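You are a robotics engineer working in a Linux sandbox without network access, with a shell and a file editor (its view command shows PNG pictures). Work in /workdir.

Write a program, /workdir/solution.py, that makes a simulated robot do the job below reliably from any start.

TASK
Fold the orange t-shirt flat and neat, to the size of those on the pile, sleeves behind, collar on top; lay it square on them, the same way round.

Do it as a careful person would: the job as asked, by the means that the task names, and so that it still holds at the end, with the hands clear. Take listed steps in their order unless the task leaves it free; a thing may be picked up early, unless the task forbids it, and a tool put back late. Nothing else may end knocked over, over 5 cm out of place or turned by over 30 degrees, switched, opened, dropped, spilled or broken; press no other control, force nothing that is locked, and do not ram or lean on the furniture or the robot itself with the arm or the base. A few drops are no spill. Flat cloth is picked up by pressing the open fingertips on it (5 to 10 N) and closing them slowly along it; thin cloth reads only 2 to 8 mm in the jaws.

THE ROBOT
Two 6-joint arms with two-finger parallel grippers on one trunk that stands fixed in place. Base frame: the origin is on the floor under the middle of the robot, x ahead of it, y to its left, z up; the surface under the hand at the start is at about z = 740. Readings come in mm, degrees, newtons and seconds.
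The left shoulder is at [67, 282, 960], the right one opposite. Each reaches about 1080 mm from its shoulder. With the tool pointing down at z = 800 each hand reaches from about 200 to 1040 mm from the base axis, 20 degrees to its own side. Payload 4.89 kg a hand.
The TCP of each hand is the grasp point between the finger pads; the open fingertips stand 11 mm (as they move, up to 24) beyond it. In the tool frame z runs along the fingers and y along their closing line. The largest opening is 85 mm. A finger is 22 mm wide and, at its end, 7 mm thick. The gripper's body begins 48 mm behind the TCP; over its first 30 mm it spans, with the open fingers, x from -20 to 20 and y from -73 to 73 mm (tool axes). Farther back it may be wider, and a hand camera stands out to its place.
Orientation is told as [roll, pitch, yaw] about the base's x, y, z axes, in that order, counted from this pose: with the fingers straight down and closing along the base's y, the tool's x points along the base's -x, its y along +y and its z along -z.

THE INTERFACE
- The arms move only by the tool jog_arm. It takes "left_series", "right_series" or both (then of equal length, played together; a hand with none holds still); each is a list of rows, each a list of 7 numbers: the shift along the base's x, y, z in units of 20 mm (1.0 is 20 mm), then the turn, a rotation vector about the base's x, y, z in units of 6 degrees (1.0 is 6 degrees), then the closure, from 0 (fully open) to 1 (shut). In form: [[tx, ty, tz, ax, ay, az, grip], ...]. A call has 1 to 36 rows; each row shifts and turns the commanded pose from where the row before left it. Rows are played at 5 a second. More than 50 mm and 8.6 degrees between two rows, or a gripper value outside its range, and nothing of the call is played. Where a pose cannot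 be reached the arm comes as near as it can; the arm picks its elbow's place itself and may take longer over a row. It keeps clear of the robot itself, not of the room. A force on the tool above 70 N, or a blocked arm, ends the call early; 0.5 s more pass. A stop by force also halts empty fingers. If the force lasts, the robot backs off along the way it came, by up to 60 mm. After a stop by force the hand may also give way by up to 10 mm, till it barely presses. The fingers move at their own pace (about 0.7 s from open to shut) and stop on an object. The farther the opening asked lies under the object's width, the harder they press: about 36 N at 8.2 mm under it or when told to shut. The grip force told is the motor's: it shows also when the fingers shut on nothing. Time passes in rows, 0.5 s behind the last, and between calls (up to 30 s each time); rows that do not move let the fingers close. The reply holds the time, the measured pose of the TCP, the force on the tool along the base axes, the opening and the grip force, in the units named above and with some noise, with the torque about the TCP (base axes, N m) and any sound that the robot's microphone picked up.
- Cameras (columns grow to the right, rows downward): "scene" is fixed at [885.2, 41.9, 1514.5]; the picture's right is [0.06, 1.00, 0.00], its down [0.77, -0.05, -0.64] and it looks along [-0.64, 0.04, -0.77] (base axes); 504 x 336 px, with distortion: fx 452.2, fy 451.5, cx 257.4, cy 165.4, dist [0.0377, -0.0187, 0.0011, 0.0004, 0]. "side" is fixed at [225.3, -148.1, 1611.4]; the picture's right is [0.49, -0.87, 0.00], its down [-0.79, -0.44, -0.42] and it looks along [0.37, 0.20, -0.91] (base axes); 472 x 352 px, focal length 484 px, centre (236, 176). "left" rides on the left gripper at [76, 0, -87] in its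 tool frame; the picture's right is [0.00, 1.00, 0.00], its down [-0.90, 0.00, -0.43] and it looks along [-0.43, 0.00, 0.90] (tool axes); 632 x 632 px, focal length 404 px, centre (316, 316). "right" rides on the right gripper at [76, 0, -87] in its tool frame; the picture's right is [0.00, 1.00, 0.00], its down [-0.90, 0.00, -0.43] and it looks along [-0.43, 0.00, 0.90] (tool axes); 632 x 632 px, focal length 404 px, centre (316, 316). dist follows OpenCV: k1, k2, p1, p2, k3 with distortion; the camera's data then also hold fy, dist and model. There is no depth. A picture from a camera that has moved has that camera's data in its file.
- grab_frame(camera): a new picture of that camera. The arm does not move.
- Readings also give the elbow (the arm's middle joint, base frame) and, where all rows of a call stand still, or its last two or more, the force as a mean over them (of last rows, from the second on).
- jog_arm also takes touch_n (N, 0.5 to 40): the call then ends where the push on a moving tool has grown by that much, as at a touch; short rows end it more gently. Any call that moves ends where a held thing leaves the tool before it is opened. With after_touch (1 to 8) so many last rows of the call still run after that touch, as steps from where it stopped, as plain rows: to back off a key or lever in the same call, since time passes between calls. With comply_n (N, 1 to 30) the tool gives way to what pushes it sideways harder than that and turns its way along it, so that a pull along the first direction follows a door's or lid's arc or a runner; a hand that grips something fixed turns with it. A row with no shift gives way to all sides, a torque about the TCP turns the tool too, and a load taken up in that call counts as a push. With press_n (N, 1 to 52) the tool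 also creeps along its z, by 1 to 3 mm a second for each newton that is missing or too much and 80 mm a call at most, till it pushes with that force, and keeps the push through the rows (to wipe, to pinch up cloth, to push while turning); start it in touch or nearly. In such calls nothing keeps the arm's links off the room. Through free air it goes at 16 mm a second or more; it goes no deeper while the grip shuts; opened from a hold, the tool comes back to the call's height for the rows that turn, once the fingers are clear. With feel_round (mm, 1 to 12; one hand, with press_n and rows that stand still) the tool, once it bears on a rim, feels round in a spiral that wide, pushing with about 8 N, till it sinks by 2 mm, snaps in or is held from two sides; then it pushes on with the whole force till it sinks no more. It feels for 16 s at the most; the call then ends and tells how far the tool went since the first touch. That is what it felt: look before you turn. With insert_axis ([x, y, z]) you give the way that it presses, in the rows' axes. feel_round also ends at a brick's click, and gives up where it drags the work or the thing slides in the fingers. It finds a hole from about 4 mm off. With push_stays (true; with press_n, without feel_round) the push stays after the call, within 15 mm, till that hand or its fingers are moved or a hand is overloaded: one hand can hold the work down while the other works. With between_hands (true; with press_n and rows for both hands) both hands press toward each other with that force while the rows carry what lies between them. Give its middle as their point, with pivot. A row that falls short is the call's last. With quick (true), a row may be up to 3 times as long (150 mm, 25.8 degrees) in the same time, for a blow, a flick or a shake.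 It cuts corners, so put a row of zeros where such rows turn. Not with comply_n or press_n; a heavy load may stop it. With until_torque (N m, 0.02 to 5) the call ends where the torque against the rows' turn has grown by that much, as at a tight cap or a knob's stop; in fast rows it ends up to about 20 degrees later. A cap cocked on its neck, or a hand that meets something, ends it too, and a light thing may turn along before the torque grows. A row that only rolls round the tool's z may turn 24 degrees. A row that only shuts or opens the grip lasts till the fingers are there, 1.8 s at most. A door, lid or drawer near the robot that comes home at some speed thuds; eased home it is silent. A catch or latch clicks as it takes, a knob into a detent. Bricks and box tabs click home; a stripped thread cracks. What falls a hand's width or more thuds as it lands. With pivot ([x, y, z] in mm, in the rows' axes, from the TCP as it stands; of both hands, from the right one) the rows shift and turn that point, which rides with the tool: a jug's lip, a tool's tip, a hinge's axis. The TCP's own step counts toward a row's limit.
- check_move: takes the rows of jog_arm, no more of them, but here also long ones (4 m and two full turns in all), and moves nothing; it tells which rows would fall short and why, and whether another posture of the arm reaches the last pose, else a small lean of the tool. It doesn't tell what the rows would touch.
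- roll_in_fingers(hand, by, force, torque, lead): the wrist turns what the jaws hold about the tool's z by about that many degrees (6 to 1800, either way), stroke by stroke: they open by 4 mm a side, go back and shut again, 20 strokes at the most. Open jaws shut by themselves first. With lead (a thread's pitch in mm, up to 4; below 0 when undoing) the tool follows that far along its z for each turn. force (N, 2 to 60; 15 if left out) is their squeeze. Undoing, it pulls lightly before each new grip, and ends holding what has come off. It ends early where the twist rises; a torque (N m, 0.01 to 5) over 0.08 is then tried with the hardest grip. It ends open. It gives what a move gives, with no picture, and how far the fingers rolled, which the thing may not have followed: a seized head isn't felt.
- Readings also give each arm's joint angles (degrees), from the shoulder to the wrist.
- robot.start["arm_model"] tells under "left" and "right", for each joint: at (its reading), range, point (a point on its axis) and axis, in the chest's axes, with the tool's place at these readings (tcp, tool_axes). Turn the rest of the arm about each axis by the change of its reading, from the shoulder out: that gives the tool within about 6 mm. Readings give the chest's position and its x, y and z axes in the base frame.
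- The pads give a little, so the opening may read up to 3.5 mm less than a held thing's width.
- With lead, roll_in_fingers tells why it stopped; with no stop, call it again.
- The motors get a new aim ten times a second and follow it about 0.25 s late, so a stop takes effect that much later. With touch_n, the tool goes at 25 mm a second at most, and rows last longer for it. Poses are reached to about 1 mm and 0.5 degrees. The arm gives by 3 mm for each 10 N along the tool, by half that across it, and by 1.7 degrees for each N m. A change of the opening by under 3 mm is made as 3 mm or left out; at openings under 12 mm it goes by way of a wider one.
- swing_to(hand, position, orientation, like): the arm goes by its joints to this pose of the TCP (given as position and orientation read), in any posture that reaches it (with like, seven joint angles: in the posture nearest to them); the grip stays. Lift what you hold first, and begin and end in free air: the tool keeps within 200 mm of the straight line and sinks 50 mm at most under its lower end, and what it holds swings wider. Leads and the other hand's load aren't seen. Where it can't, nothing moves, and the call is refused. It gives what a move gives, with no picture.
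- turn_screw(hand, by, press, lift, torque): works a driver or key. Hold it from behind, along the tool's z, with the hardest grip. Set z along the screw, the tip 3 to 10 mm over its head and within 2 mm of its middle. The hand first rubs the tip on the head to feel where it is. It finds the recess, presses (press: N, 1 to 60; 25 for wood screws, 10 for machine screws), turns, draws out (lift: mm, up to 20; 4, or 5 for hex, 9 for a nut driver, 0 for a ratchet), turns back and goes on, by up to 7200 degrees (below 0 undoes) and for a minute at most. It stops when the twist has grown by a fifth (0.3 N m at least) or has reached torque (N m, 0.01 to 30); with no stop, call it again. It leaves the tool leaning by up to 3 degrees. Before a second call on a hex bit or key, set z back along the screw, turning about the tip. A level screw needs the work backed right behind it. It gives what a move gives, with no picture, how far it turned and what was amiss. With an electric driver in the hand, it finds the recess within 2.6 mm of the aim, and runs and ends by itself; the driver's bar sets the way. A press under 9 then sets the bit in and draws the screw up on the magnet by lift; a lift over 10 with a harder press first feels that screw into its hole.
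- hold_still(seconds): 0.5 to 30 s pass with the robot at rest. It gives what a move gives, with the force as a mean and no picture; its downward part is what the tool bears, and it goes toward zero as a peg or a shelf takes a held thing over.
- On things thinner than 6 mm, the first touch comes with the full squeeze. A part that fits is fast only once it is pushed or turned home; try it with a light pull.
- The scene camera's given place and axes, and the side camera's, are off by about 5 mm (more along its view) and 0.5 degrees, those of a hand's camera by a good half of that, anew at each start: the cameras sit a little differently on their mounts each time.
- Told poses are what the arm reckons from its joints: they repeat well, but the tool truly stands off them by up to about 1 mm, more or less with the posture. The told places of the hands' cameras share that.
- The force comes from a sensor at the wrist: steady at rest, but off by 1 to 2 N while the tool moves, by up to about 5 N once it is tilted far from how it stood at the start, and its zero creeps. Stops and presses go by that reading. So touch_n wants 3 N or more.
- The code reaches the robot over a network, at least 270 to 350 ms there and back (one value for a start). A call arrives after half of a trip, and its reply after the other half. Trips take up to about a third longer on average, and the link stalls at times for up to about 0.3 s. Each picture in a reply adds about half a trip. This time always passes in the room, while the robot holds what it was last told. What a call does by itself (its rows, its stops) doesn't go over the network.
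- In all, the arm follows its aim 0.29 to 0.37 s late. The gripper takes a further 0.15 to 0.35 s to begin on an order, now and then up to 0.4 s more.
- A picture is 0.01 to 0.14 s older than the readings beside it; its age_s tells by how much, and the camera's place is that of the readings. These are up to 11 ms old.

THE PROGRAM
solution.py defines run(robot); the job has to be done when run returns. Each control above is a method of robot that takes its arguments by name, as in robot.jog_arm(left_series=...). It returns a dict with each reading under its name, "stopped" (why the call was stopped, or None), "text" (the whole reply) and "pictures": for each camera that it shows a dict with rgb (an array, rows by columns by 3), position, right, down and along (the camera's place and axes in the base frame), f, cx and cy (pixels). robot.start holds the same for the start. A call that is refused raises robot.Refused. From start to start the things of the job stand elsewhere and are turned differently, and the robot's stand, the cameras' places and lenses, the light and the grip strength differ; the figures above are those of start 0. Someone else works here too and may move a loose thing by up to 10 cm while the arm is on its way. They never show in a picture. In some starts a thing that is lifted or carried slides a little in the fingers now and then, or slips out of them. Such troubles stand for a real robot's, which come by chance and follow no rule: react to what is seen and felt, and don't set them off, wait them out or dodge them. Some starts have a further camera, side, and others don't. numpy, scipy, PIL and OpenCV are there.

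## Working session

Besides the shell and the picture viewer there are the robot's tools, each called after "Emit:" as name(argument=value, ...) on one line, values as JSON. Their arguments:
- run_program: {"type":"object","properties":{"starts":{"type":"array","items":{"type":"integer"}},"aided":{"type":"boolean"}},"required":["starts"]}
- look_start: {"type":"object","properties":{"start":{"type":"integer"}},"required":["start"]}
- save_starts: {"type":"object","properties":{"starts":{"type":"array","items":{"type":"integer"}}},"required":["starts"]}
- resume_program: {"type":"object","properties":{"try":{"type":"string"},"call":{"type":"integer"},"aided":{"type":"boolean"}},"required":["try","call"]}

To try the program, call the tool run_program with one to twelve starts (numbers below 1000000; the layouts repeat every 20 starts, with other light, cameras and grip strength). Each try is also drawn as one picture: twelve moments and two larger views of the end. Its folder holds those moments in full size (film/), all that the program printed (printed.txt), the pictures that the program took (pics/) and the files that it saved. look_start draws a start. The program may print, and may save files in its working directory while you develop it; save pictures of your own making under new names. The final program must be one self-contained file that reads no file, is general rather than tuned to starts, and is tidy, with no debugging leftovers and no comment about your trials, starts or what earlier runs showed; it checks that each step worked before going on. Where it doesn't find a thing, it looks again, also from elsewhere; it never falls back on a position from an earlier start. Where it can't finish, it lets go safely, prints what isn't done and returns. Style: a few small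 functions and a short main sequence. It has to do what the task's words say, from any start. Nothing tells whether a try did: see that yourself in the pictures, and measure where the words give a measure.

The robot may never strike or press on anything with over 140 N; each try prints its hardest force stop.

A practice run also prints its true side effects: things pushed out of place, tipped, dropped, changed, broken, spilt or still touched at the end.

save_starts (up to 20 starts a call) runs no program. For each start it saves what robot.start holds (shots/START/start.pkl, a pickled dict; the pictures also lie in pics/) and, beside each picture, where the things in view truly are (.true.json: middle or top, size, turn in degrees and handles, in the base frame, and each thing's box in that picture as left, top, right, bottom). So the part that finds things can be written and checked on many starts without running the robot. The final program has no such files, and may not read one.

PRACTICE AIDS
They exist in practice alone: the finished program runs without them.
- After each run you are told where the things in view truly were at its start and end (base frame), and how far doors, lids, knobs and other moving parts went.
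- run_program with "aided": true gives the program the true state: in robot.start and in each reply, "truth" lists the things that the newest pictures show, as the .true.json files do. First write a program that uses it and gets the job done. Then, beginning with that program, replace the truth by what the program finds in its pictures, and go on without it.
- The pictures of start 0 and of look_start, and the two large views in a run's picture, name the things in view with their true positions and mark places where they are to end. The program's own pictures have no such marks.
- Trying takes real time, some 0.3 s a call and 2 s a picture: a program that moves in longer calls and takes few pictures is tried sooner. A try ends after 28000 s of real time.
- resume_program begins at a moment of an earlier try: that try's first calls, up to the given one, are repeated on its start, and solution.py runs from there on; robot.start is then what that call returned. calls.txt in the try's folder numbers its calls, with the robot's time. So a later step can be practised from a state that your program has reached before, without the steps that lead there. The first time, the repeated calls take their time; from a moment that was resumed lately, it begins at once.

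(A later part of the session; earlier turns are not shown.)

View /workdir/pics/all_scene.png

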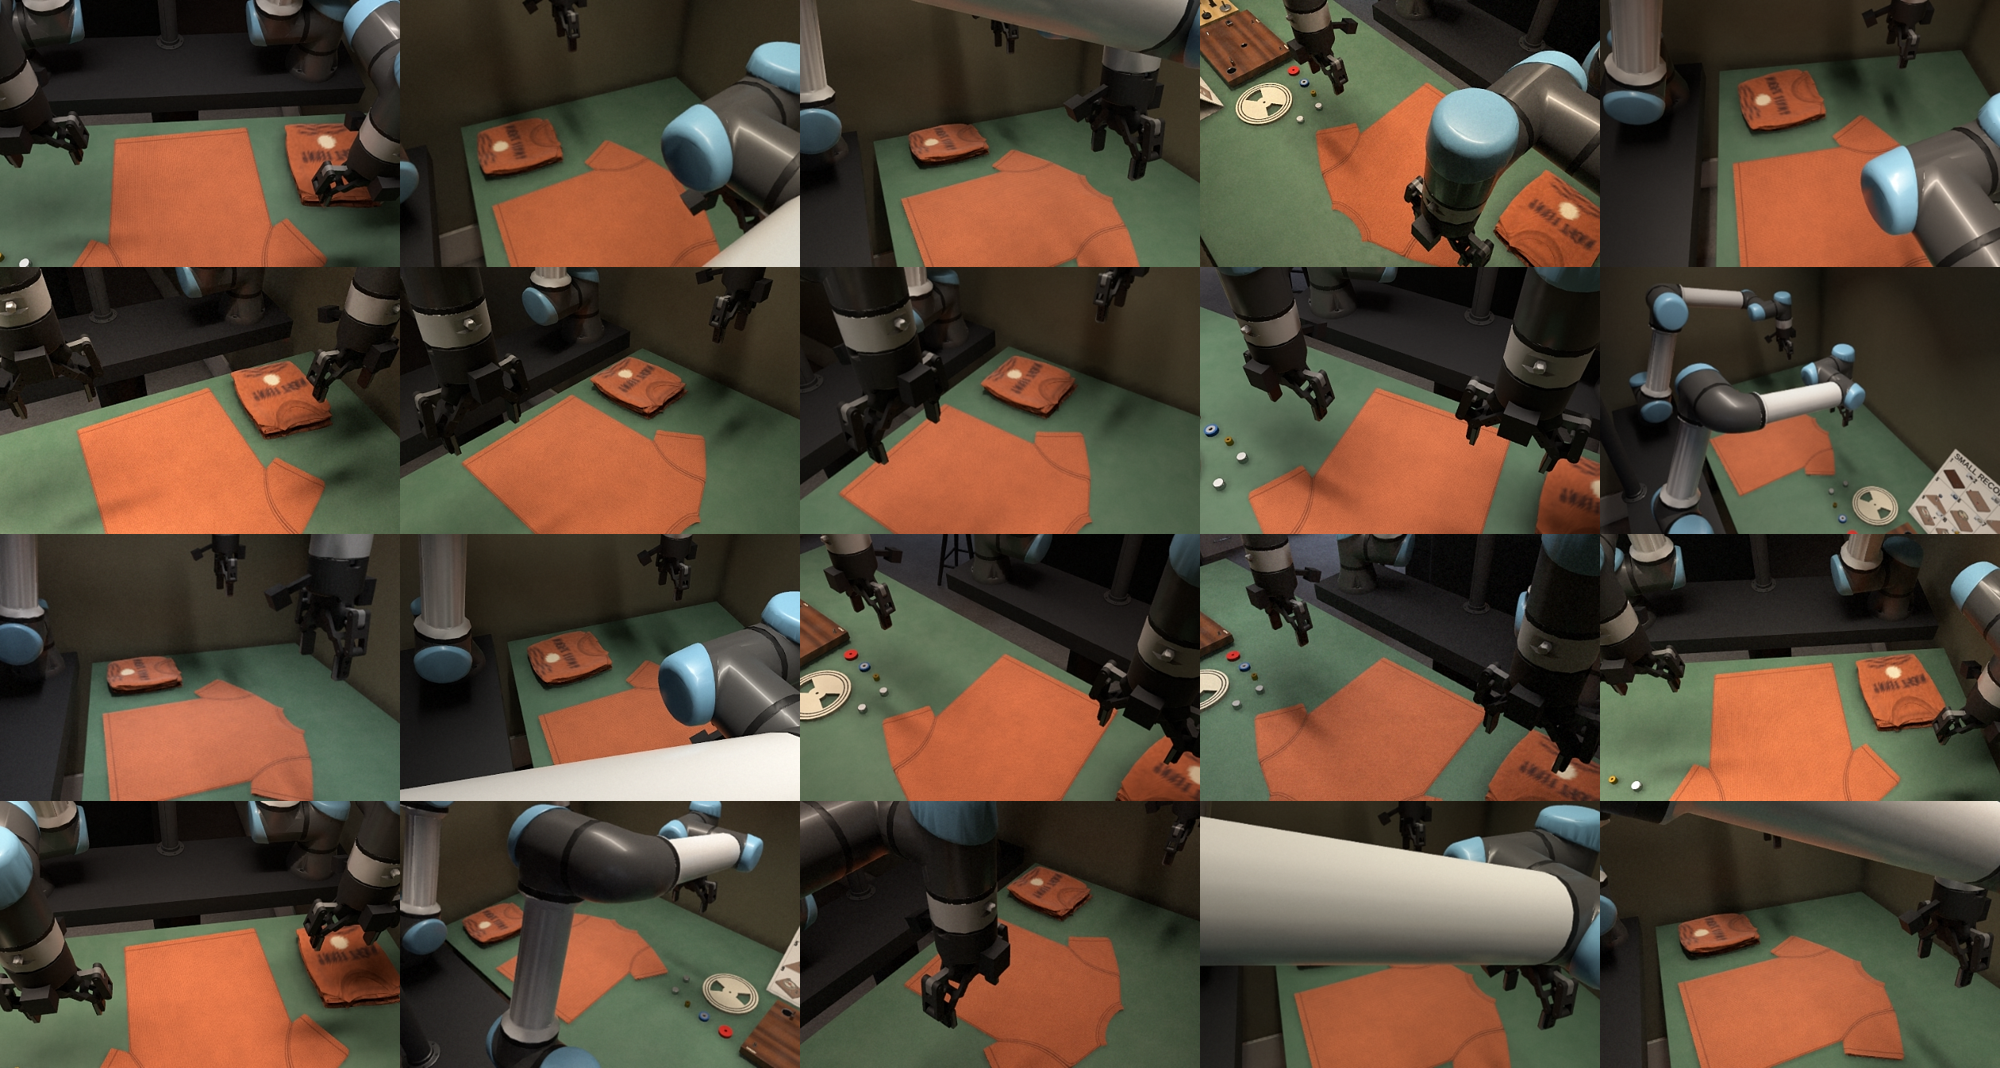

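View /workdir/pics/all_side.png

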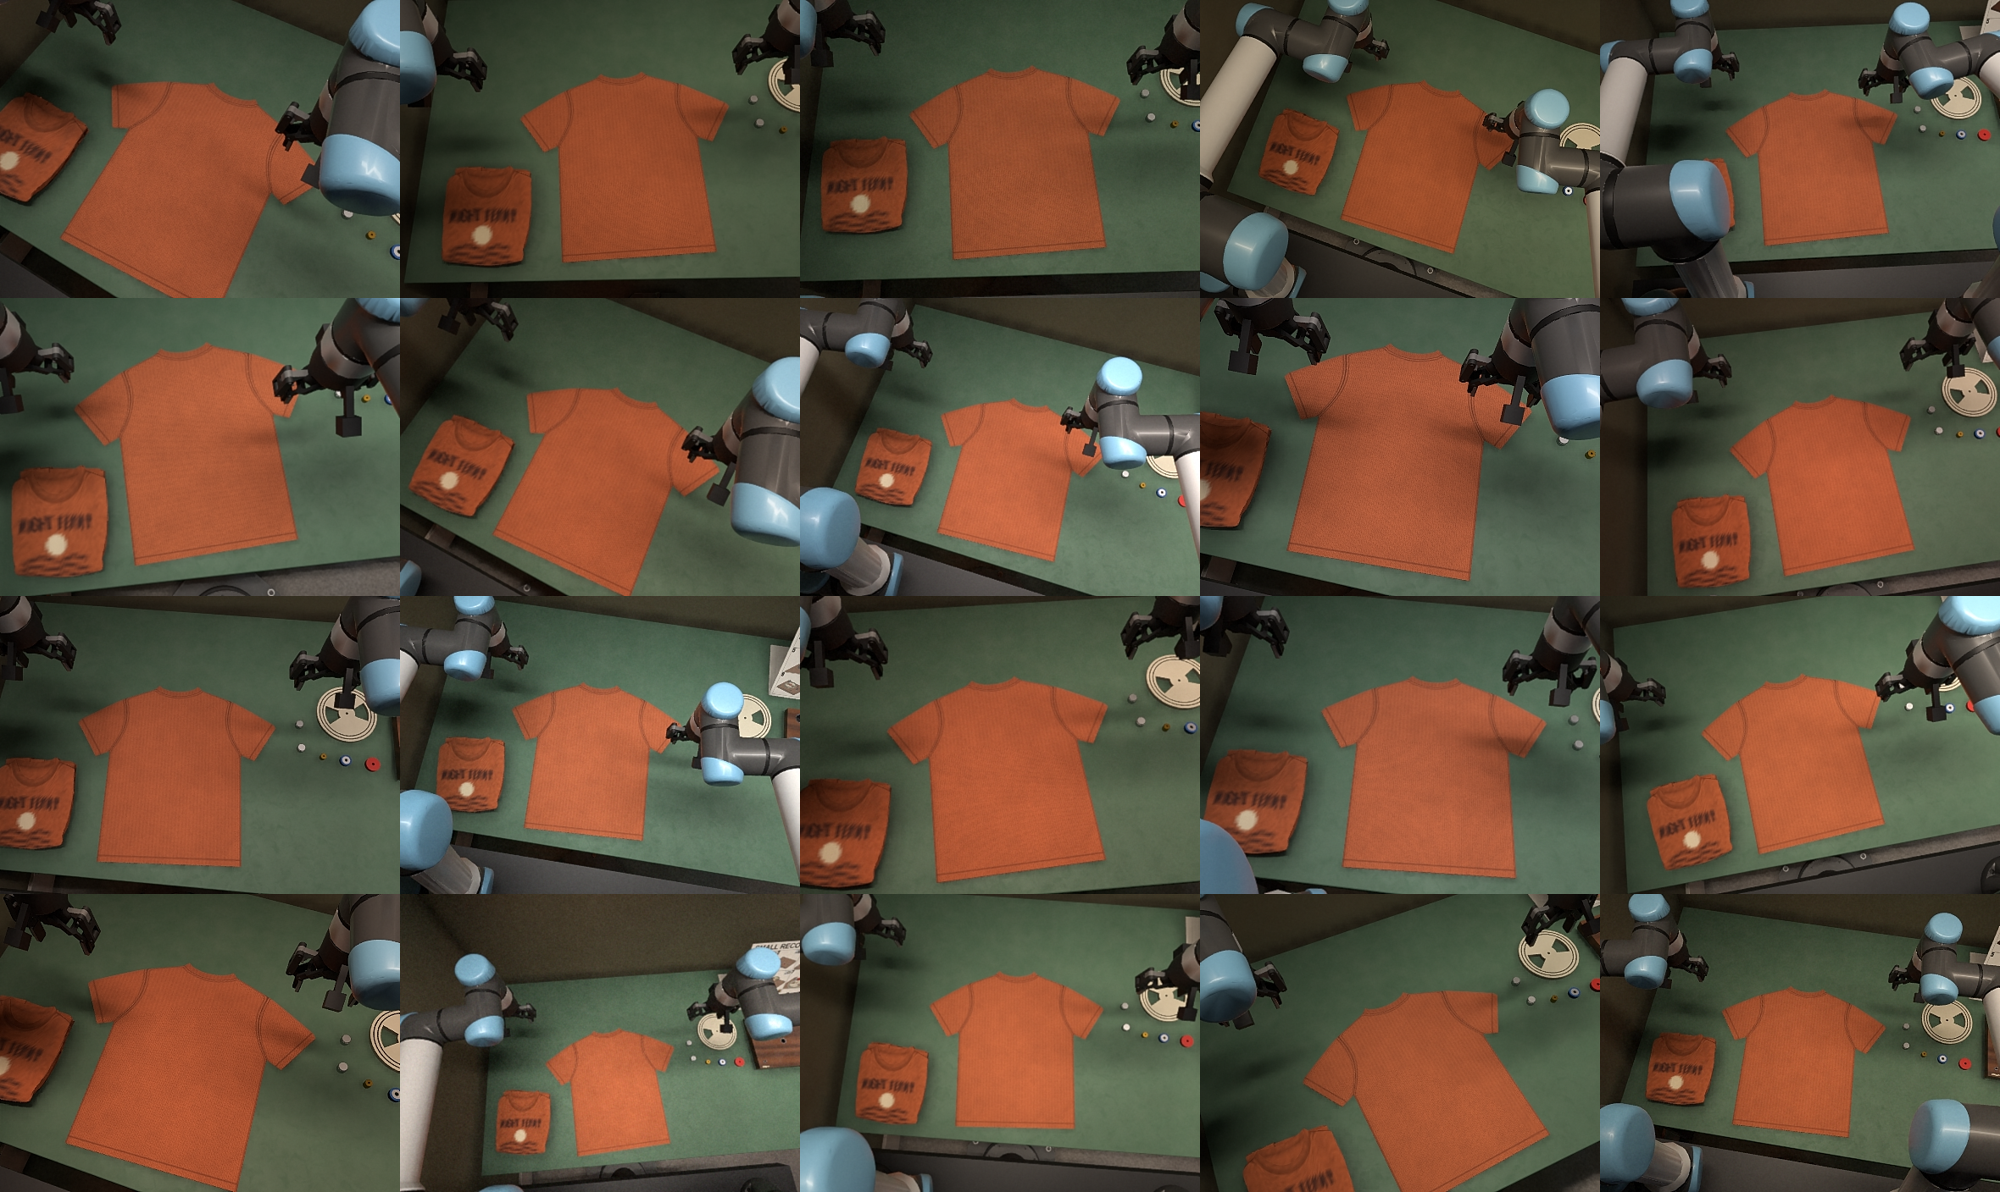

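```bash
mkdir -p /workdir/dev; cd /workdir; cat > dev/lib.py <<'E'
import time, pickle
import numpy as np, cv2
from scipy.spatial.transform import Rotation as Rot
HANDS=('left','right')
def rpy(r=0,p=0,y=0): return Rot.from_euler('xyz',[r,p,y],degrees=True)
class Arms:
    def __init__(s,robot):
        s.robot=robot; s.last=robot.start; s.n=0
        s.grip={h:(1.0 if robot.start[h+'_grasp_force']>8 else float(np.clip(1-robot.start[h+'_width']/85,0,1))) for h in HANDS}
        s.t0=time.time()
    def pos(s,h): return np.array(s.last[h+'_position'],float)
    def rot(s,h): return rpy(*s.last[h+'_orientation'])
    def rows(s,ways,step=40,turn=8):
        """ways: {hand:[(pos,rot,grip),...]}"""
        cur={h:(s.pos(h),s.rot(h),s.grip[h]) for h in ways}
        out={h:[] for h in ways}
        for k in range(len(next(iter(ways.values())))):
            d={};n=1
            for h in ways:
                p,r,g=ways[h][k]; p0,r0,g0=cur[h]
                p=p0 if p is None else np.array(p,float); r=r0 if r is None else r; g=g0 if g is None else g
                rv=(r*r0.inv()).as_rotvec(degrees=True)
                n=max(n,int(np.ceil(np.linalg.norm(p-p0)/step)),int(np.ceil(np.linalg.norm(rv)/turn)))
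                d[h]=(p-p0,rv,g); cur[h]=(p,r,g)
            for h in ways:
                out[h]+=[[*map(float,d[h][0]/20/n),*map(float,d[h][1]/6/n),float(d[h][2])]]*n
        return out
    def play(s,rows,tag='',**kw):
        n=len(next(iter(rows.values())))
        for i in range(0,n,36):
            s.last=s.robot.jog_arm(**{h+'_series':rows[h][i:i+36] for h in rows},**kw)
            for h in rows: s.grip[h]=rows[h][min(n,i+36)-1][6]
            s.log(tag,rows)
            if s.last['stopped']: break
        return s.last
    def log(s,tag,hands=HANDS):
        L=s.last
        print('%-10s t=%.1f real=%.0f'%(tag,L['t'],time.time()-s.t0),' | '.join('%s %s %s F%s w%.1f g%.0f'%(h[0],L[h+'_position'],L[h+'_orientation'],L[h+'_ft_force'],L[h+'_width'],L[h+'_grasp_force']) for h in hands),L['stopped'] or '',list(L.get('pictures',{})) or '')
    def move(s,ways,tag='',step=40,turn=8,**kw):
        return s.play(s.rows(ways,step,turn),tag,**kw)
    def check(s,ways):
        r=s.rows(ways,150,25)
        print('check',s.robot.check_move(**{h+'_series':r[h] for h in r})['text'])
    def pic(s,cam,tag=''):
        r=s.robot.grab_frame(camera=cam); p=r['pictures'][cam]
        for t in r.get('truth',[]) or []:
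            if t['name']=='orange t-shirt': print('   truth',tag,t)
        return p
E
cat > dev/e1.py <<'E'
def run(robot):
    A=Arms(robot)
    T=[t for t in robot.start['truth'] if t['name']=='orange t-shirt'][0]
    c=np.array(T['own_corners']); o=(c[0]+c[1])/2; v=(c[1]-c[0]); v[2]=0; v/=np.linalg.norm(v); u=np.array([v[1],-v[0],0]); o[2]=740
    yaw=np.degrees(np.arctan2(u[1],u[0]))
    P=lambda a,b,z: o+a*u+b*v+np.array([0,0,z])
    A.move({'left':[([430,400,1000],rpy(0,25,0),0)],'right':[([530,0,1150],rpy(0,20,0),0)]},'look')
    print(A.last['text'])
    A.pic('left');A.pic('right')
    g=1-40/85
    R=rpy(0,0,yaw)
    pts={'right':(25,-170),'left':(365,-240)}
    w={'right':[(P(25,-170,200),R,g),(P(25,-170,45),R,g)],'left':[(P(365,100,200),R,g),(P(365,-240,45),R,g)]}
    A.check(w)
    A.move(w,'above')
    A.pic('left');A.pic('right')
    for h in HANDS:
        A.move({h:[(P(*pts[h],10),None,None)]},'touch',step=3,touch_n=4)
        print(A.last['text'])
    A.play({h:[[0]*6+[g]]*4+[[0]*6+[float(x)] for x in np.linspace(g,1,8)]+[[0]*6+[1]]*3 for h in HANDS},'pinch',press_n=7)
    print(A.last['text'])
    A.pic('left');A.pic('right')
    def arc(angs):
        w={}
        for h in HANDS:
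            a,b=pts[h]; r=abs(b)-104
            w[h]=[(P(a,-104-r*np.cos(t),26+0.85*r*np.sin(t)+8*t/np.pi),None,None) for t in np.radians(angs)]
        return w
    A.move(arc(np.arange(10,91,10)),'arc1')
    A.pic('left');A.pic('right');A.pic('scene');A.pic('side')
    A.move(arc(np.arange(100,181,10)),'arc2')
    A.pic('left');A.pic('right')
    A.play({h:[[0]*6+[g]]*3 for h in HANDS},'open')
    A.move({h:[(A.pos(h)+[0,0,100],None,None)] for h in HANDS},'up',step=20)
    A.pic('left');A.pic('right')
    A.move({'left':[([600,300,1000],None,0),([430,400,1000],rpy(0,25,0),0)],'right':[([350,-100,1000],None,0),([530,0,1150],rpy(0,20,0),0)]},'look')
    A.pic('right')
E
cat dev/lib.py dev/e1.py > solution.py
```

```text
(no output)
```

Emit:
run_program(starts=[0], aided=true)

```text
start 0: the program ran to its end; ended at 42 s after 26 calls; force stops 0; side effects: none; picture: runs/003_start0/film.png
truly, at the start (base frame, mm): orange t-shirt middle [514.0, 40.0, 742.0], its own corners (two of the hem, then the upper outer ends) [[264.0, -155.0, 742.0], [245.0, 209.0, 743.0], [626.0, 321.0, 743.0], [655.0, -227.0, 743.0]], the middle of its top edge [738.0, 52.0, 742.0], 100% lying open; folded orange t-shirt middle [380.0, 397.0, 771.0], turned -89.0 degrees; player knob middle [590.0, -305.0, 748.0], turned -90.0 degrees; folded orange t-shirt middle [388.0, 401.0, 750.0], turned -92.0 degrees; player knob middle [660.0, -300.0, 748.0], turned -90.0 degrees; motor pulley middle [570.0, -365.0, 748.0], turned -90.0 degrees; idler wheel middle [565.0, -427.0, 746.0], turned -90.0 degrees; small platter middle [705.0, -435.0, 746.0], turned -80.0 degrees; single adapter middle [560.0, -500.0, 746.0], turned -90.0 degrees
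truly, at the end (base frame, mm): orange t-shirt middle [512.0, 67.0, 745.0], its own corners (two of the hem, then the upper outer ends) [[257.0, 11.0, 759.0], [246.0, 190.0, 742.0], [629.0, 302.0, 742.0], [639.0, 52.0, 751.0]], the middle of its top edge [737.0, 31.0, 742.0], 73% lying open; folded orange t-shirt middle [380.0, 397.0, 771.0], turned -89.0 degrees; folded orange t-shirt middle [388.0, 401.0, 750.0], turned -92.0 degrees
0.0, 742.0], [629.0, 302.0, 742.0], [641.0, -73.0, 848.0]], 'lies_open': 0.81, 'neck': [737.0, 31.0, 742.0]}
arc2       t=30.0 real=178 l [618.1, 78.1, 774.5] [0.4, 0.1, 2.8] F[0.0, -0.2, 1.5] w3.2 g35 | r [281.7, -9.1, 774.9] [0.3, 0.3, 2.9] F[0.3, 0.1, 2.5] w3.2 g36  
   truth  {'name': 'orange t-shirt', 'centre': [512.0, 67.0, 745.0], 'corners': [[246.0, 191.0, 742.0], [259.0, -68.0, 746.0], [756.0, -26.0, 742.0], [629.0, 302.0, 742.0]], 'top_z': 774.0, 'own_corners': [[263.0, -18.0, 754.0], [246.0, 191.0, 742.0], [629.0, 302.0, 742.0], [636.0, 61.0, 750.0]], 'lies_open': 0.73, 'neck': [737.0, 31.0, 742.0]}
   truth  {'name': 'orange t-shirt', 'centre': [512.0, 67.0, 745.0], 'corners': [[246.0, 191.0, 742.0], [259.0, -68.0, 746.0], [756.0, -26.0, 742.0], [629.0, 302.0, 742.0]], 'top_z': 774.0, 'own_corners': [[263.0, -18.0, 754.0], [246.0, 191.0, 742.0], [629.0, 302.0, 742.0], [636.0, 61.0, 750.0]], 'lies_open': 0.73, 'neck': [737.0, 31.0, 742.0]}
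open       t=33.6 real=217 l [618.0, 78.1, 774.5] [0.4, 0.1, 2.8] F[0.4, 0.2, 0.0] w40.0 g0 | r [281.1, -9.4, 774.1] [0.3, 0.3, 2.9] F[0.3, 0.1, 0.7] w40.0 g0  
up         t=35.6 real=228 l [618.0, 78.2, 874.0] [0.4, 0.1, 2.8] F[-0.2, -0.1, -0.3] w40.0 g0 | r [281.2, -9.6, 874.2] [0.3, 0.3, 2.9] F[-0.1, 0.0, -0.2] w40.0 g0  
   truth  {'name': 'orange t-shirt', 'centre': [512.0, 67.0, 745.0], 'corners': [[246.0, 190.0, 742.0], [260.0, -70.0, 743.0], [756.0, -26.0, 742.0], [629.0, 302.0, 742.0]], 'top_z': 772.0, 'own_corners': [[257.0, 11.0, 759.0], [246.0, 190.0, 742.0], [629.0, 302.0, 742.0], [639.0, 52.0, 751.0]], 'lies_open': 0.73, 'neck': [737.0, 31.0, 742.0]}
   truth  {'name': 'orange t-shirt', 'centre': [512.0, 67.0, 745.0], 'corners': [[246.0, 190.0, 742.0], [260.0, -70.0, 743.0], [756.0, -26.0, 742.0], [629.0, 302.0, 742.0]], 'top_z': 772.0, 'own_corners': [[257.0, 11.0, 759.0], [246.0, 190.0, 742.0], [629.0, 302.0, 742.0], [639.0, 52.0, 751.0]], 'lies_open': 0.73, 'neck': [737.0, 31.0, 742.0]}
look       t=40.7 real=234 l [429.8, 399.8, 1000.1] [-0.3, 25.1, 0.0] F[0.6, -0.3, 1.1] w84.8 g0 | r [529.8, -0.1, 1149.7] [-0.2, 19.9, -0.1] F[0.2, 0.6, 0.2] w85.2 g0  
   truth  {'name': 'orange t-shirt', 'centre': [512.0, 67.0, 745.0], 'corners': [[246.0, 190.0, 742.0], [260.0, -70.0, 743.0], [756.0, -26.0, 742.0], [629.0, 302.0, 742.0]], 'top_z': 772.0, 'own_corners': [[257.0, 11.0, 759.0], [246.0, 190.0, 742.0], [629.0, 302.0, 742.0], [639.0, 52.0, 751.0]], 'lies_open': 0.73, 'neck': [737.0, 31.0, 742.0]}
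```

```bash
cd /workdir/runs/003_start0; ls . pics film; cut -c1-330 printed.txt; cat calls.txt | cut -c1-200
```

```text
.:
calls.txt
film
film.png
pics
printed.txt
solution.py

film:
00_0s.png
01_9s.png
02_9s.png
03_15s.png
04_21s.png
05_21s.png
06_26s.png
07_26s.png
08_34s.png
09_41s.png
10_41s.png
11_42s.png

pics:
000_left.json
000_left.png
000_right.json
000_right.png
000_scene.json
000_scene.png
000_side.json
000_side.png
002_left.json
002_left.png
003_right.json
003_right.png
007_left.json
007_left.png
008_right.json
008_right.png
014_left.json
014_left.png
015_right.json
015_right.png
017_left.json
017_left.png
018_right.json
018_right.png
019_scene.json
019_scene.png
020_side.json
020_side.png
022_left.json
022_left.png
023_right.json
023_right.png
027_left.json
027_left.png
028_right.json
028_right.png
031_right.json
031_right.png
look       t=2.1 real=1 l [430.5, 400.1, 1000.3] [-0.2, 24.8, 0.1] F[0.7, 0.0, 1.3] w85.2 g0 | r [529.8, -0.3, 1150.4] [-0.2, 19.8, 0.0] F[-0.4, 0.2, 0.4] w85.2 g0  
t: 2.1
left_position: [430.5, 400.1, 1000.3]
left_orientation: [-0.2, 24.8, 0.1]
left_ft_force: [0.7, 0.0, 1.3]
left_moment: [0.09, -0.04, -0.01]
left_width: 85.2
left_grasp_force: 0.1
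left_joint angles: [-14.2, -1.4, 0.0, 109.8, 84.3, 95.6, -12.8]
left_elbow: [52.0, 411.0, 1385.0]
right_position: [529.8, -0.3, 1150.4]
right_orientation: [-0.2, 19.8, 0.0]
right_ft_force: [-0.4, 0.2, 0.4]
right_moment: [-0.02, -0.07, -0.02]
right_width: 85.2
right_grasp_force: 0.0
right_joint angles: [26.1, 28.2, 0.0, 51.0, 61.1, 81.6, 24.8]
right_elbow: [237.0, -325.1, 1335.0]
left joints allow a turn about the tool's z of: [160.0, -180.0]
right joints allow a turn about the tool's z of: [150.0, -200.0]
chest position: [0.2, 0.1, 960.1]
chest axes: [[1.0, 0.0002, -0.0001], [-0.0002, 1.0, -0.0001], [0.0001, 0.0001, 1.0]]
   truth  {'name': 'orange t-shirt', 'centre': [514.0, 40.0, 742.0], 'corners': [[245.0, 209.0, 743.0], [264.0, -155.0, 742.0], [655.0, -227.0, 743.0], [626.0, 321.0, 743.0]], 'top_z': 747.0, 'own_corners': [[264.0, -155.0, 742.0], [245.0, 209.0, 743.0], [626.0, 321.0, 743.0], [655.0, -227.0, 743.0]], 'lies_open': 1.0, 'neck': [
   truth  {'name': 'orange t-shirt', 'centre': [514.0, 40.0, 742.0], 'corners': [[245.0, 209.0, 743.0], [264.0, -155.0, 742.0], [655.0, -227.0, 743.0], [626.0, 321.0, 743.0]], 'top_z': 747.0, 'own_corners': [[264.0, -155.0, 742.0], [245.0, 209.0, 743.0], [626.0, 321.0, 743.0], [655.0, -227.0, 743.0]], 'lies_open': 1.0, 'neck': [
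check every row is in reach
above      t=8.5 real=4 r [289.3, -141.1, 785.0] [0.2, 0.4, 2.9] F[0.1, 0.0, 0.6] w40.4 g0 | l [631.5, -193.5, 784.1] [0.5, 0.3, 2.9] F[-0.1, 0.1, -0.1] w40.4 g0  
   truth  {'name': 'orange t-shirt', 'centre': [514.0, 40.0, 742.0], 'corners': [[245.0, 209.0, 743.0], [264.0, -155.0, 742.0], [655.0, -227.0, 743.0], [626.0, 321.0, 743.0]], 'top_z': 747.0, 'own_corners': [[264.0, -155.0, 742.0], [245.0, 209.0, 743.0], [626.0, 321.0, 743.0], [655.0, -227.0, 743.0]], 'lies_open': 1.0, 'neck': [
   truth  {'name': 'orange t-shirt', 'centre': [514.0, 40.0, 742.0], 'corners': [[245.0, 209.0, 743.0], [264.0, -155.0, 742.0], [655.0, -227.0, 743.0], [626.0, 321.0, 743.0]], 'top_z': 747.0, 'own_corners': [[264.0, -155.0, 742.0], [245.0, 209.0, 743.0], [626.0, 321.0, 743.0], [655.0, -227.0, 743.0]], 'lies_open': 1.0, 'neck': [
touch      t=12.5 real=11 l [632.2, -194.1, 765.7] [0.3, 0.2, 2.9] F[0.0, 0.3, 1.8] w40.4 g0 stopped in row 10 (left hand): the force on the tool changed by as much as was asked; the commanded pose now lies on the row's line, as far along as the tool got 
t: 12.5
left_position: [632.2, -194.1, 765.7]
left_orientation: [0.3, 0.2, 2.9]
left_ft_force: [0.0, 0.3, 1.8]
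left_moment: [-0.02, 0.02, 0.0]
left_width: 40.4
left_grasp_force: 0.3
left_joint angles: [37.9, 61.0, 0.0, 52.7, 113.3, 90.1, 40.7]
left_elbow: [348.9, 185.9, 1165.9]
right_position: [289.2, -141.0, 785.0]
right_orientation: [0.2, 0.4, 2.9]
right_ft_force: [0.1, -0.1, 0.9]
right_moment: [0.0, 0.02, 0.01]
right_width: 40.4
right_grasp_force: 0.1
right_joint angles: [28.6, 8.7, 0.0, 145.4, 153.8, 89.7, 25.6]
right_elbow: [112.9, -382.9, 1379.9]
left joints allow a turn about the tool's z of: [210.0, -130.0]
chest position: [0.1, 0.0, 960.1]
chest axes: [[1.0, 0.0, 0.0], [0.0, 1.0, 0.0], [0.0, 0.0, 1.0]]
stopped in row 10 (left hand): the force on the tool changed by as much as was asked; the commanded pose now lies on the row's line, as far along as the tool got
touch      t=15.3 real=23 r [289.2, -140.3, 764.9] [0.3, 0.4, 2.9] F[-0.1, 0.3, 2.1] w40.4 g0 stopped in row 9 (right hand): the force on the tool changed by as much as was asked; the commanded pose now lies on the row's line, as far along as the tool got 
t: 15.3
left_position: [632.2, -194.0, 766.1]
left_orientation: [0.4, 0.2, 2.9]
left_ft_force: [0.4, -0.2, 1.2]
left_moment: [0.0, 0.07, -0.01]
left_width: 40.4
left_grasp_force: 0.0
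left_joint angles: [37.9, 61.0, 0.0, 52.7, 113.3, 90.1, 40.7]
left_elbow: [348.9, 185.9, 1165.9]
right_position: [289.2, -140.3, 764.9]
right_orientation: [0.3, 0.4, 2.9]
right_ft_force: [-0.1, 0.3, 2.1]
right_moment: [-0.05, 0.03, 0.01]
right_width: 40.4
right_grasp_force: 0.3
right_joint angles: [28.6, 13.1, 0.0, 146.1, 159.0, 89.5, 25.6]
right_elbow: [142.1, -368.2, 1374.0]
right joints allow a turn about the tool's z of: [150.0, -200.0]
chest position: [0.1, 0.1, 960.1]
chest axes: [[1.0, 0.0, 0.0], [0.0, 1.0, -0.0001], [0.0, 0.0001, 1.0]]
stopped in row 9 (right hand): the force on the tool changed by as much as was asked; the commanded pose now lies on the row's line, as far along as the tool got
pinch      t=20.8 real=58 l [632.8, -194.9, 767.1] [0.2, 0.0, 2.8] F[-0.6, -1.1, 6.4] w3.2 g36 | r [289.2, -140.8, 766.2] [0.3, 0.2, 2.9] F[-1.5, -1.7, 16.4] w3.2 g36  
t: 20.8
left_position: [632.8, -194.9, 767.1]
left_orientation: [0.2, 0.0, 2.8]
left_ft_force: [-0.6, -1.1, 6.4]
left_mean force: [-0.39, -0.15, 6.86]
left_moment: [0.01, 0.01, -0.01]
left_width: 3.2
left_grasp_force: 35.8
left_joint angles: [37.9, 60.9, 0.0, 52.8, 113.5, 90.1, 40.7]
left_elbow: [349.1, 185.8, 1167.0]
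right_position: [289.2, -140.8, 766.2]
right_orientation: [0.3, 0.2, 2.9]
right_ft_force: [-1.5, -1.7, 16.4]
right_mean force: [0.05, 0.69, 7.29]
right_moment: [-0.02, 0.08, 0.01]
right_width: 3.2
right_grasp_force: 36.1
right_joint angles: [28.5, 12.9, 0.0, 146.1, 158.9, 89.6, 25.6]
right_elbow: [139.9, -368.0, 1374.1]
left joints allow a turn about the tool's z of: [210.0, -130.0]
right joints allow a turn about the tool's z of: [150.0, -200.0]
chest position: [-0.1, 0.0, 960.1]
chest axes: [[1.0, 0.0, 0.0003], [0.0, 1.0, -0.0001], [-0.0003, 0.0001, 1.0]]
   truth  {'name': 'orange t-shirt', 'centre': [515.0, 23.0, 742.0], 'corners': [[247.0, 191.0, 742.0], [268.0, -147.0, 741.0], [676.0, -197.0, 744.0], [629.0, 303.0, 742.0]], 'top_z': 757.0, 'own_corners': [[270.0, -149.0, 745.0], [247.0, 191.0, 742.0], [629.0, 303.0, 742.0], [652.0, -212.0, 741.0]], 'lies_open': 1.0, 'neck': [
   truth  {'name': 'orange t-shirt', 'centre': [515.0, 23.0, 742.0], 'corners': [[247.0, 191.0, 742.0], [267.0, -148.0, 741.0], [677.0, -197.0, 744.0], [629.0, 303.0, 742.0]], 'top_z': 757.0, 'own_corners': [[270.0, -149.0, 746.0], [247.0, 191.0, 742.0], [629.0, 303.0, 742.0], [652.0, -212.0, 741.0]], 'lies_open': 1.0, 'neck': [
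arc1       t=24.8 real=115 l [623.5, -57.2, 882.0] [0.4, 0.1, 2.9] F[0.0, 0.0, 0.1] w3.2 g36 | r [284.3, -75.9, 823.4] [0.2, 0.3, 2.9] F[0.0, 0.2, 0.3] w3.2 g36  
   truth  {'name': 'orange t-shirt', 'centre': [513.0, 41.0, 758.0], 'corners': [[246.0, 190.0, 742.0], [260.0, -91.0, 744.0], [731.0, -71.0, 751.0], [629.0, 302.0, 742.0]], 'top_z': 870.0, 'own_corners': [[264.0, -82.0, 802.0], [246.0, 190.0, 742.0], [629.0, 302.0, 742.0], [641.0, -72.0, 848.0]], 'lies_open': 0.81, 'neck': [737
   truth  {'name': 'orange t-shirt', 'centre': [513.0, 41.0, 758.0], 'corners': [[246.0, 190.0, 742.0], [260.0, -91.0, 744.0], [731.0, -71.0, 751.0], [629.0, 302.0, 742.0]], 'top_z': 870.0, 'own_corners': [[264.0, -82.0, 802.0], [246.0, 190.0, 742.0], [629.0, 302.0, 742.0], [641.0, -73.0, 848.0]], 'lies_open': 0.81, 'neck': [737
   truth  {'name': 'orange t-shirt', 'centre': [513.0, 41.0, 758.0], 'corners': [[246.0, 190.0, 742.0], [260.0, -91.0, 744.0], [731.0, -71.0, 751.0], [629.0, 302.0, 742.0]], 'top_z': 870.0, 'own_corners': [[264.0, -82.0, 802.0], [246.0, 190.0, 742.0], [629.0, 302.0, 742.0], [641.0, -73.0, 848.0]], 'lies_open': 0.81, 'neck': [737
   truth  {'name': 'orange t-shirt', 'centre': [513.0, 41.0, 758.0], 'corners': [[246.0, 190.0, 742.0], [260.0, -91.0, 744.0], [731.0, -71.0, 751.0], [629.0, 302.0, 742.0]], 'top_z': 870.0, 'own_corners': [[264.0, -82.0, 802.0], [246.0, 190.0, 742.0], [629.0, 302.0, 742.0], [641.0, -73.0, 848.0]], 'lies_open': 0.81, 'neck': [737
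arc2       t=30.0 real=178 l [618.1, 78.1, 774.5] [0.4, 0.1, 2.8] F[0.0, -0.2, 1.5] w3.2 g35 | r [281.7, -9.1, 774.9] [0.3, 0.3, 2.9] F[0.3, 0.1, 2.5] w3.2 g36  
   truth  {'name': 'orange t-shirt', 'centre': [512.0, 67.0, 745.0], 'corners': [[246.0, 191.0, 742.0], [259.0, -68.0, 746.0], [756.0, -26.0, 742.0], [629.0, 302.0, 742.0]], 'top_z': 774.0, 'own_corners': [[263.0, -18.0, 754.0], [246.0, 191.0, 742.0], [629.0, 302.0, 742.0], [636.0, 61.0, 750.0]], 'lies_open': 0.73, 'neck': [737.
   truth  {'name': 'orange t-shirt', 'centre': [512.0, 67.0, 745.0], 'corners': [[246.0, 191.0, 742.0], [259.0, -68.0, 746.0], [756.0, -26.0, 742.0], [629.0, 302.0, 742.0]], 'top_z': 774.0, 'own_corners': [[263.0, -18.0, 754.0], [246.0, 191.0, 742.0], [629.0, 302.0, 742.0], [636.0, 61.0, 750.0]], 'lies_open': 0.73, 'neck': [737.
open       t=33.6 real=217 l [618.0, 78.1, 774.5] [0.4, 0.1, 2.8] F[0.4, 0.2, 0.0] w40.0 g0 | r [281.1, -9.4, 774.1] [0.3, 0.3, 2.9] F[0.3, 0.1, 0.7] w40.0 g0  
up         t=35.6 real=228 l [618.0, 78.2, 874.0] [0.4, 0.1, 2.8] F[-0.2, -0.1, -0.3] w40.0 g0 | r [281.2, -9.6, 874.2] [0.3, 0.3, 2.9] F[-0.1, 0.0, -0.2] w40.0 g0  
   truth  {'name': 'orange t-shirt', 'centre': [512.0, 67.0, 745.0], 'corners': [[246.0, 190.0, 742.0], [260.0, -70.0, 743.0], [756.0, -26.0, 742.0], [629.0, 302.0, 742.0]], 'top_z': 772.0, 'own_corners': [[257.0, 11.0, 759.0], [246.0, 190.0, 742.0], [629.0, 302.0, 742.0], [639.0, 52.0, 751.0]], 'lies_open': 0.73, 'neck': [737.0
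   truth  {'name': 'orange t-shirt', 'centre': [512.0, 67.0, 745.0], 'corners': [[246.0, 190.0, 742.0], [260.0, -70.0, 743.0], [756.0, -26.0, 742.0], [629.0, 302.0, 742.0]], 'top_z': 772.0, 'own_corners': [[257.0, 11.0, 759.0], [246.0, 190.0, 742.0], [629.0, 302.0, 742.0], [639.0, 52.0, 751.0]], 'lies_open': 0.73, 'neck': [737.0
look       t=40.7 real=234 l [429.8, 399.8, 1000.1] [-0.3, 25.1, 0.0] F[0.6, -0.3, 1.1] w84.8 g0 | r [529.8, -0.1, 1149.7] [-0.2, 19.9, -0.1] F[0.2, 0.6, 0.2] w85.2 g0  
   truth  {'name': 'orange t-shirt', 'centre': [512.0, 67.0, 745.0], 'corners': [[246.0, 190.0, 742.0], [260.0, -70.0, 743.0], [756.0, -26.0, 742.0], [629.0, 302.0, 742.0]], 'top_z': 772.0, 'own_corners': [[257.0, 11.0, 759.0], [246.0, 190.0, 742.0], [629.0, 302.0, 742.0], [639.0, 52.0, 751.0]], 'lies_open': 0.73, 'neck': [737.0
1 2.1 s jog_arm
2 2.5 s grab_frame
3 3.1 s grab_frame
4 3.7 s check_move
5 8.5 s jog_arm
6 8.9 s grab_frame
7 9.5 s grab_frame
8 12.5 s jog_arm
9 15.3 s jog_arm
10 20.8 s jog_arm
11 21.2 s grab_frame
12 21.7 s grab_frame
13 24.8 s jog_arm
14 25.2 s grab_frame
15 25.7 s grab_frame
16 26.3 s grab_frame
17 26.9 s grab_frame
18 30.0 s jog_arm
19 30.4 s grab_frame
20 31.1 s grab_frame
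21 33.6 s jog_arm
22 35.6 s jog_arm
23 36.0 s grab_frame
24 36.6 s grab_frame
25 40.7 s jog_arm
26 41.2 s grab_frame
```

View /workdir/runs/003_start0/film.png

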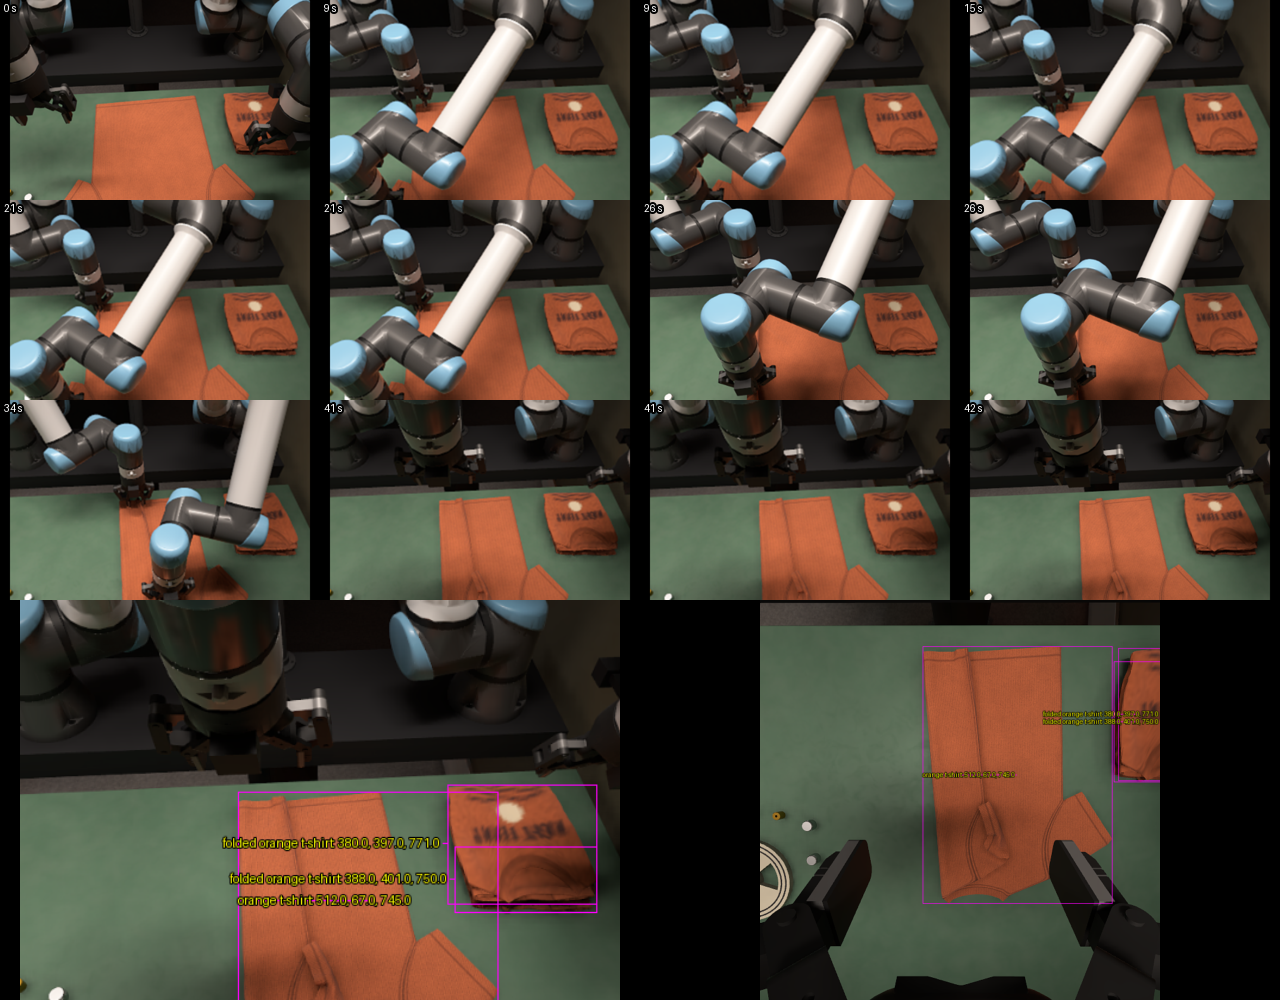

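```bash
cd /workdir; cat > dev/mont.py <<'E'
import sys,glob
from PIL import Image,ImageDraw
d=sys.argv[1]; cols=int(sys.argv[2]); w=int(sys.argv[3])
fs=[]
for a in sys.argv[4:]: fs+=sorted(glob.glob(f'runs/{d}*/pics/{a}*.png')) or sorted(glob.glob(f'runs/{d}*/{a}*.png'))
if not sys.argv[4:]: fs=[f for f in sorted(glob.glob(f'runs/{d}*/pics/*.png')) if '/000_' not in f]
rows=(len(fs)+cols-1)//cols
M=Image.new('RGB',(cols*w,rows*w))
for i,f in enumerate(fs):
    im=Image.open(f).convert('RGB'); k=w/max(im.size); im=im.resize((int(im.width*k),int(im.height*k)),Image.LANCZOS)
    ImageDraw.Draw(im).text((3,3),f.split('/')[1][:14]+' '+f.split('/')[-1],fill='yellow'); M.paste(im,(i%cols*w,i//cols*w))
M.save('pics/m.png'); print(len(fs),M.size)
E
python3 dev/mont.py 003 3 520 002 003 031 014 015 017 022 023 027
```

```text
9 (1560, 1560)
```

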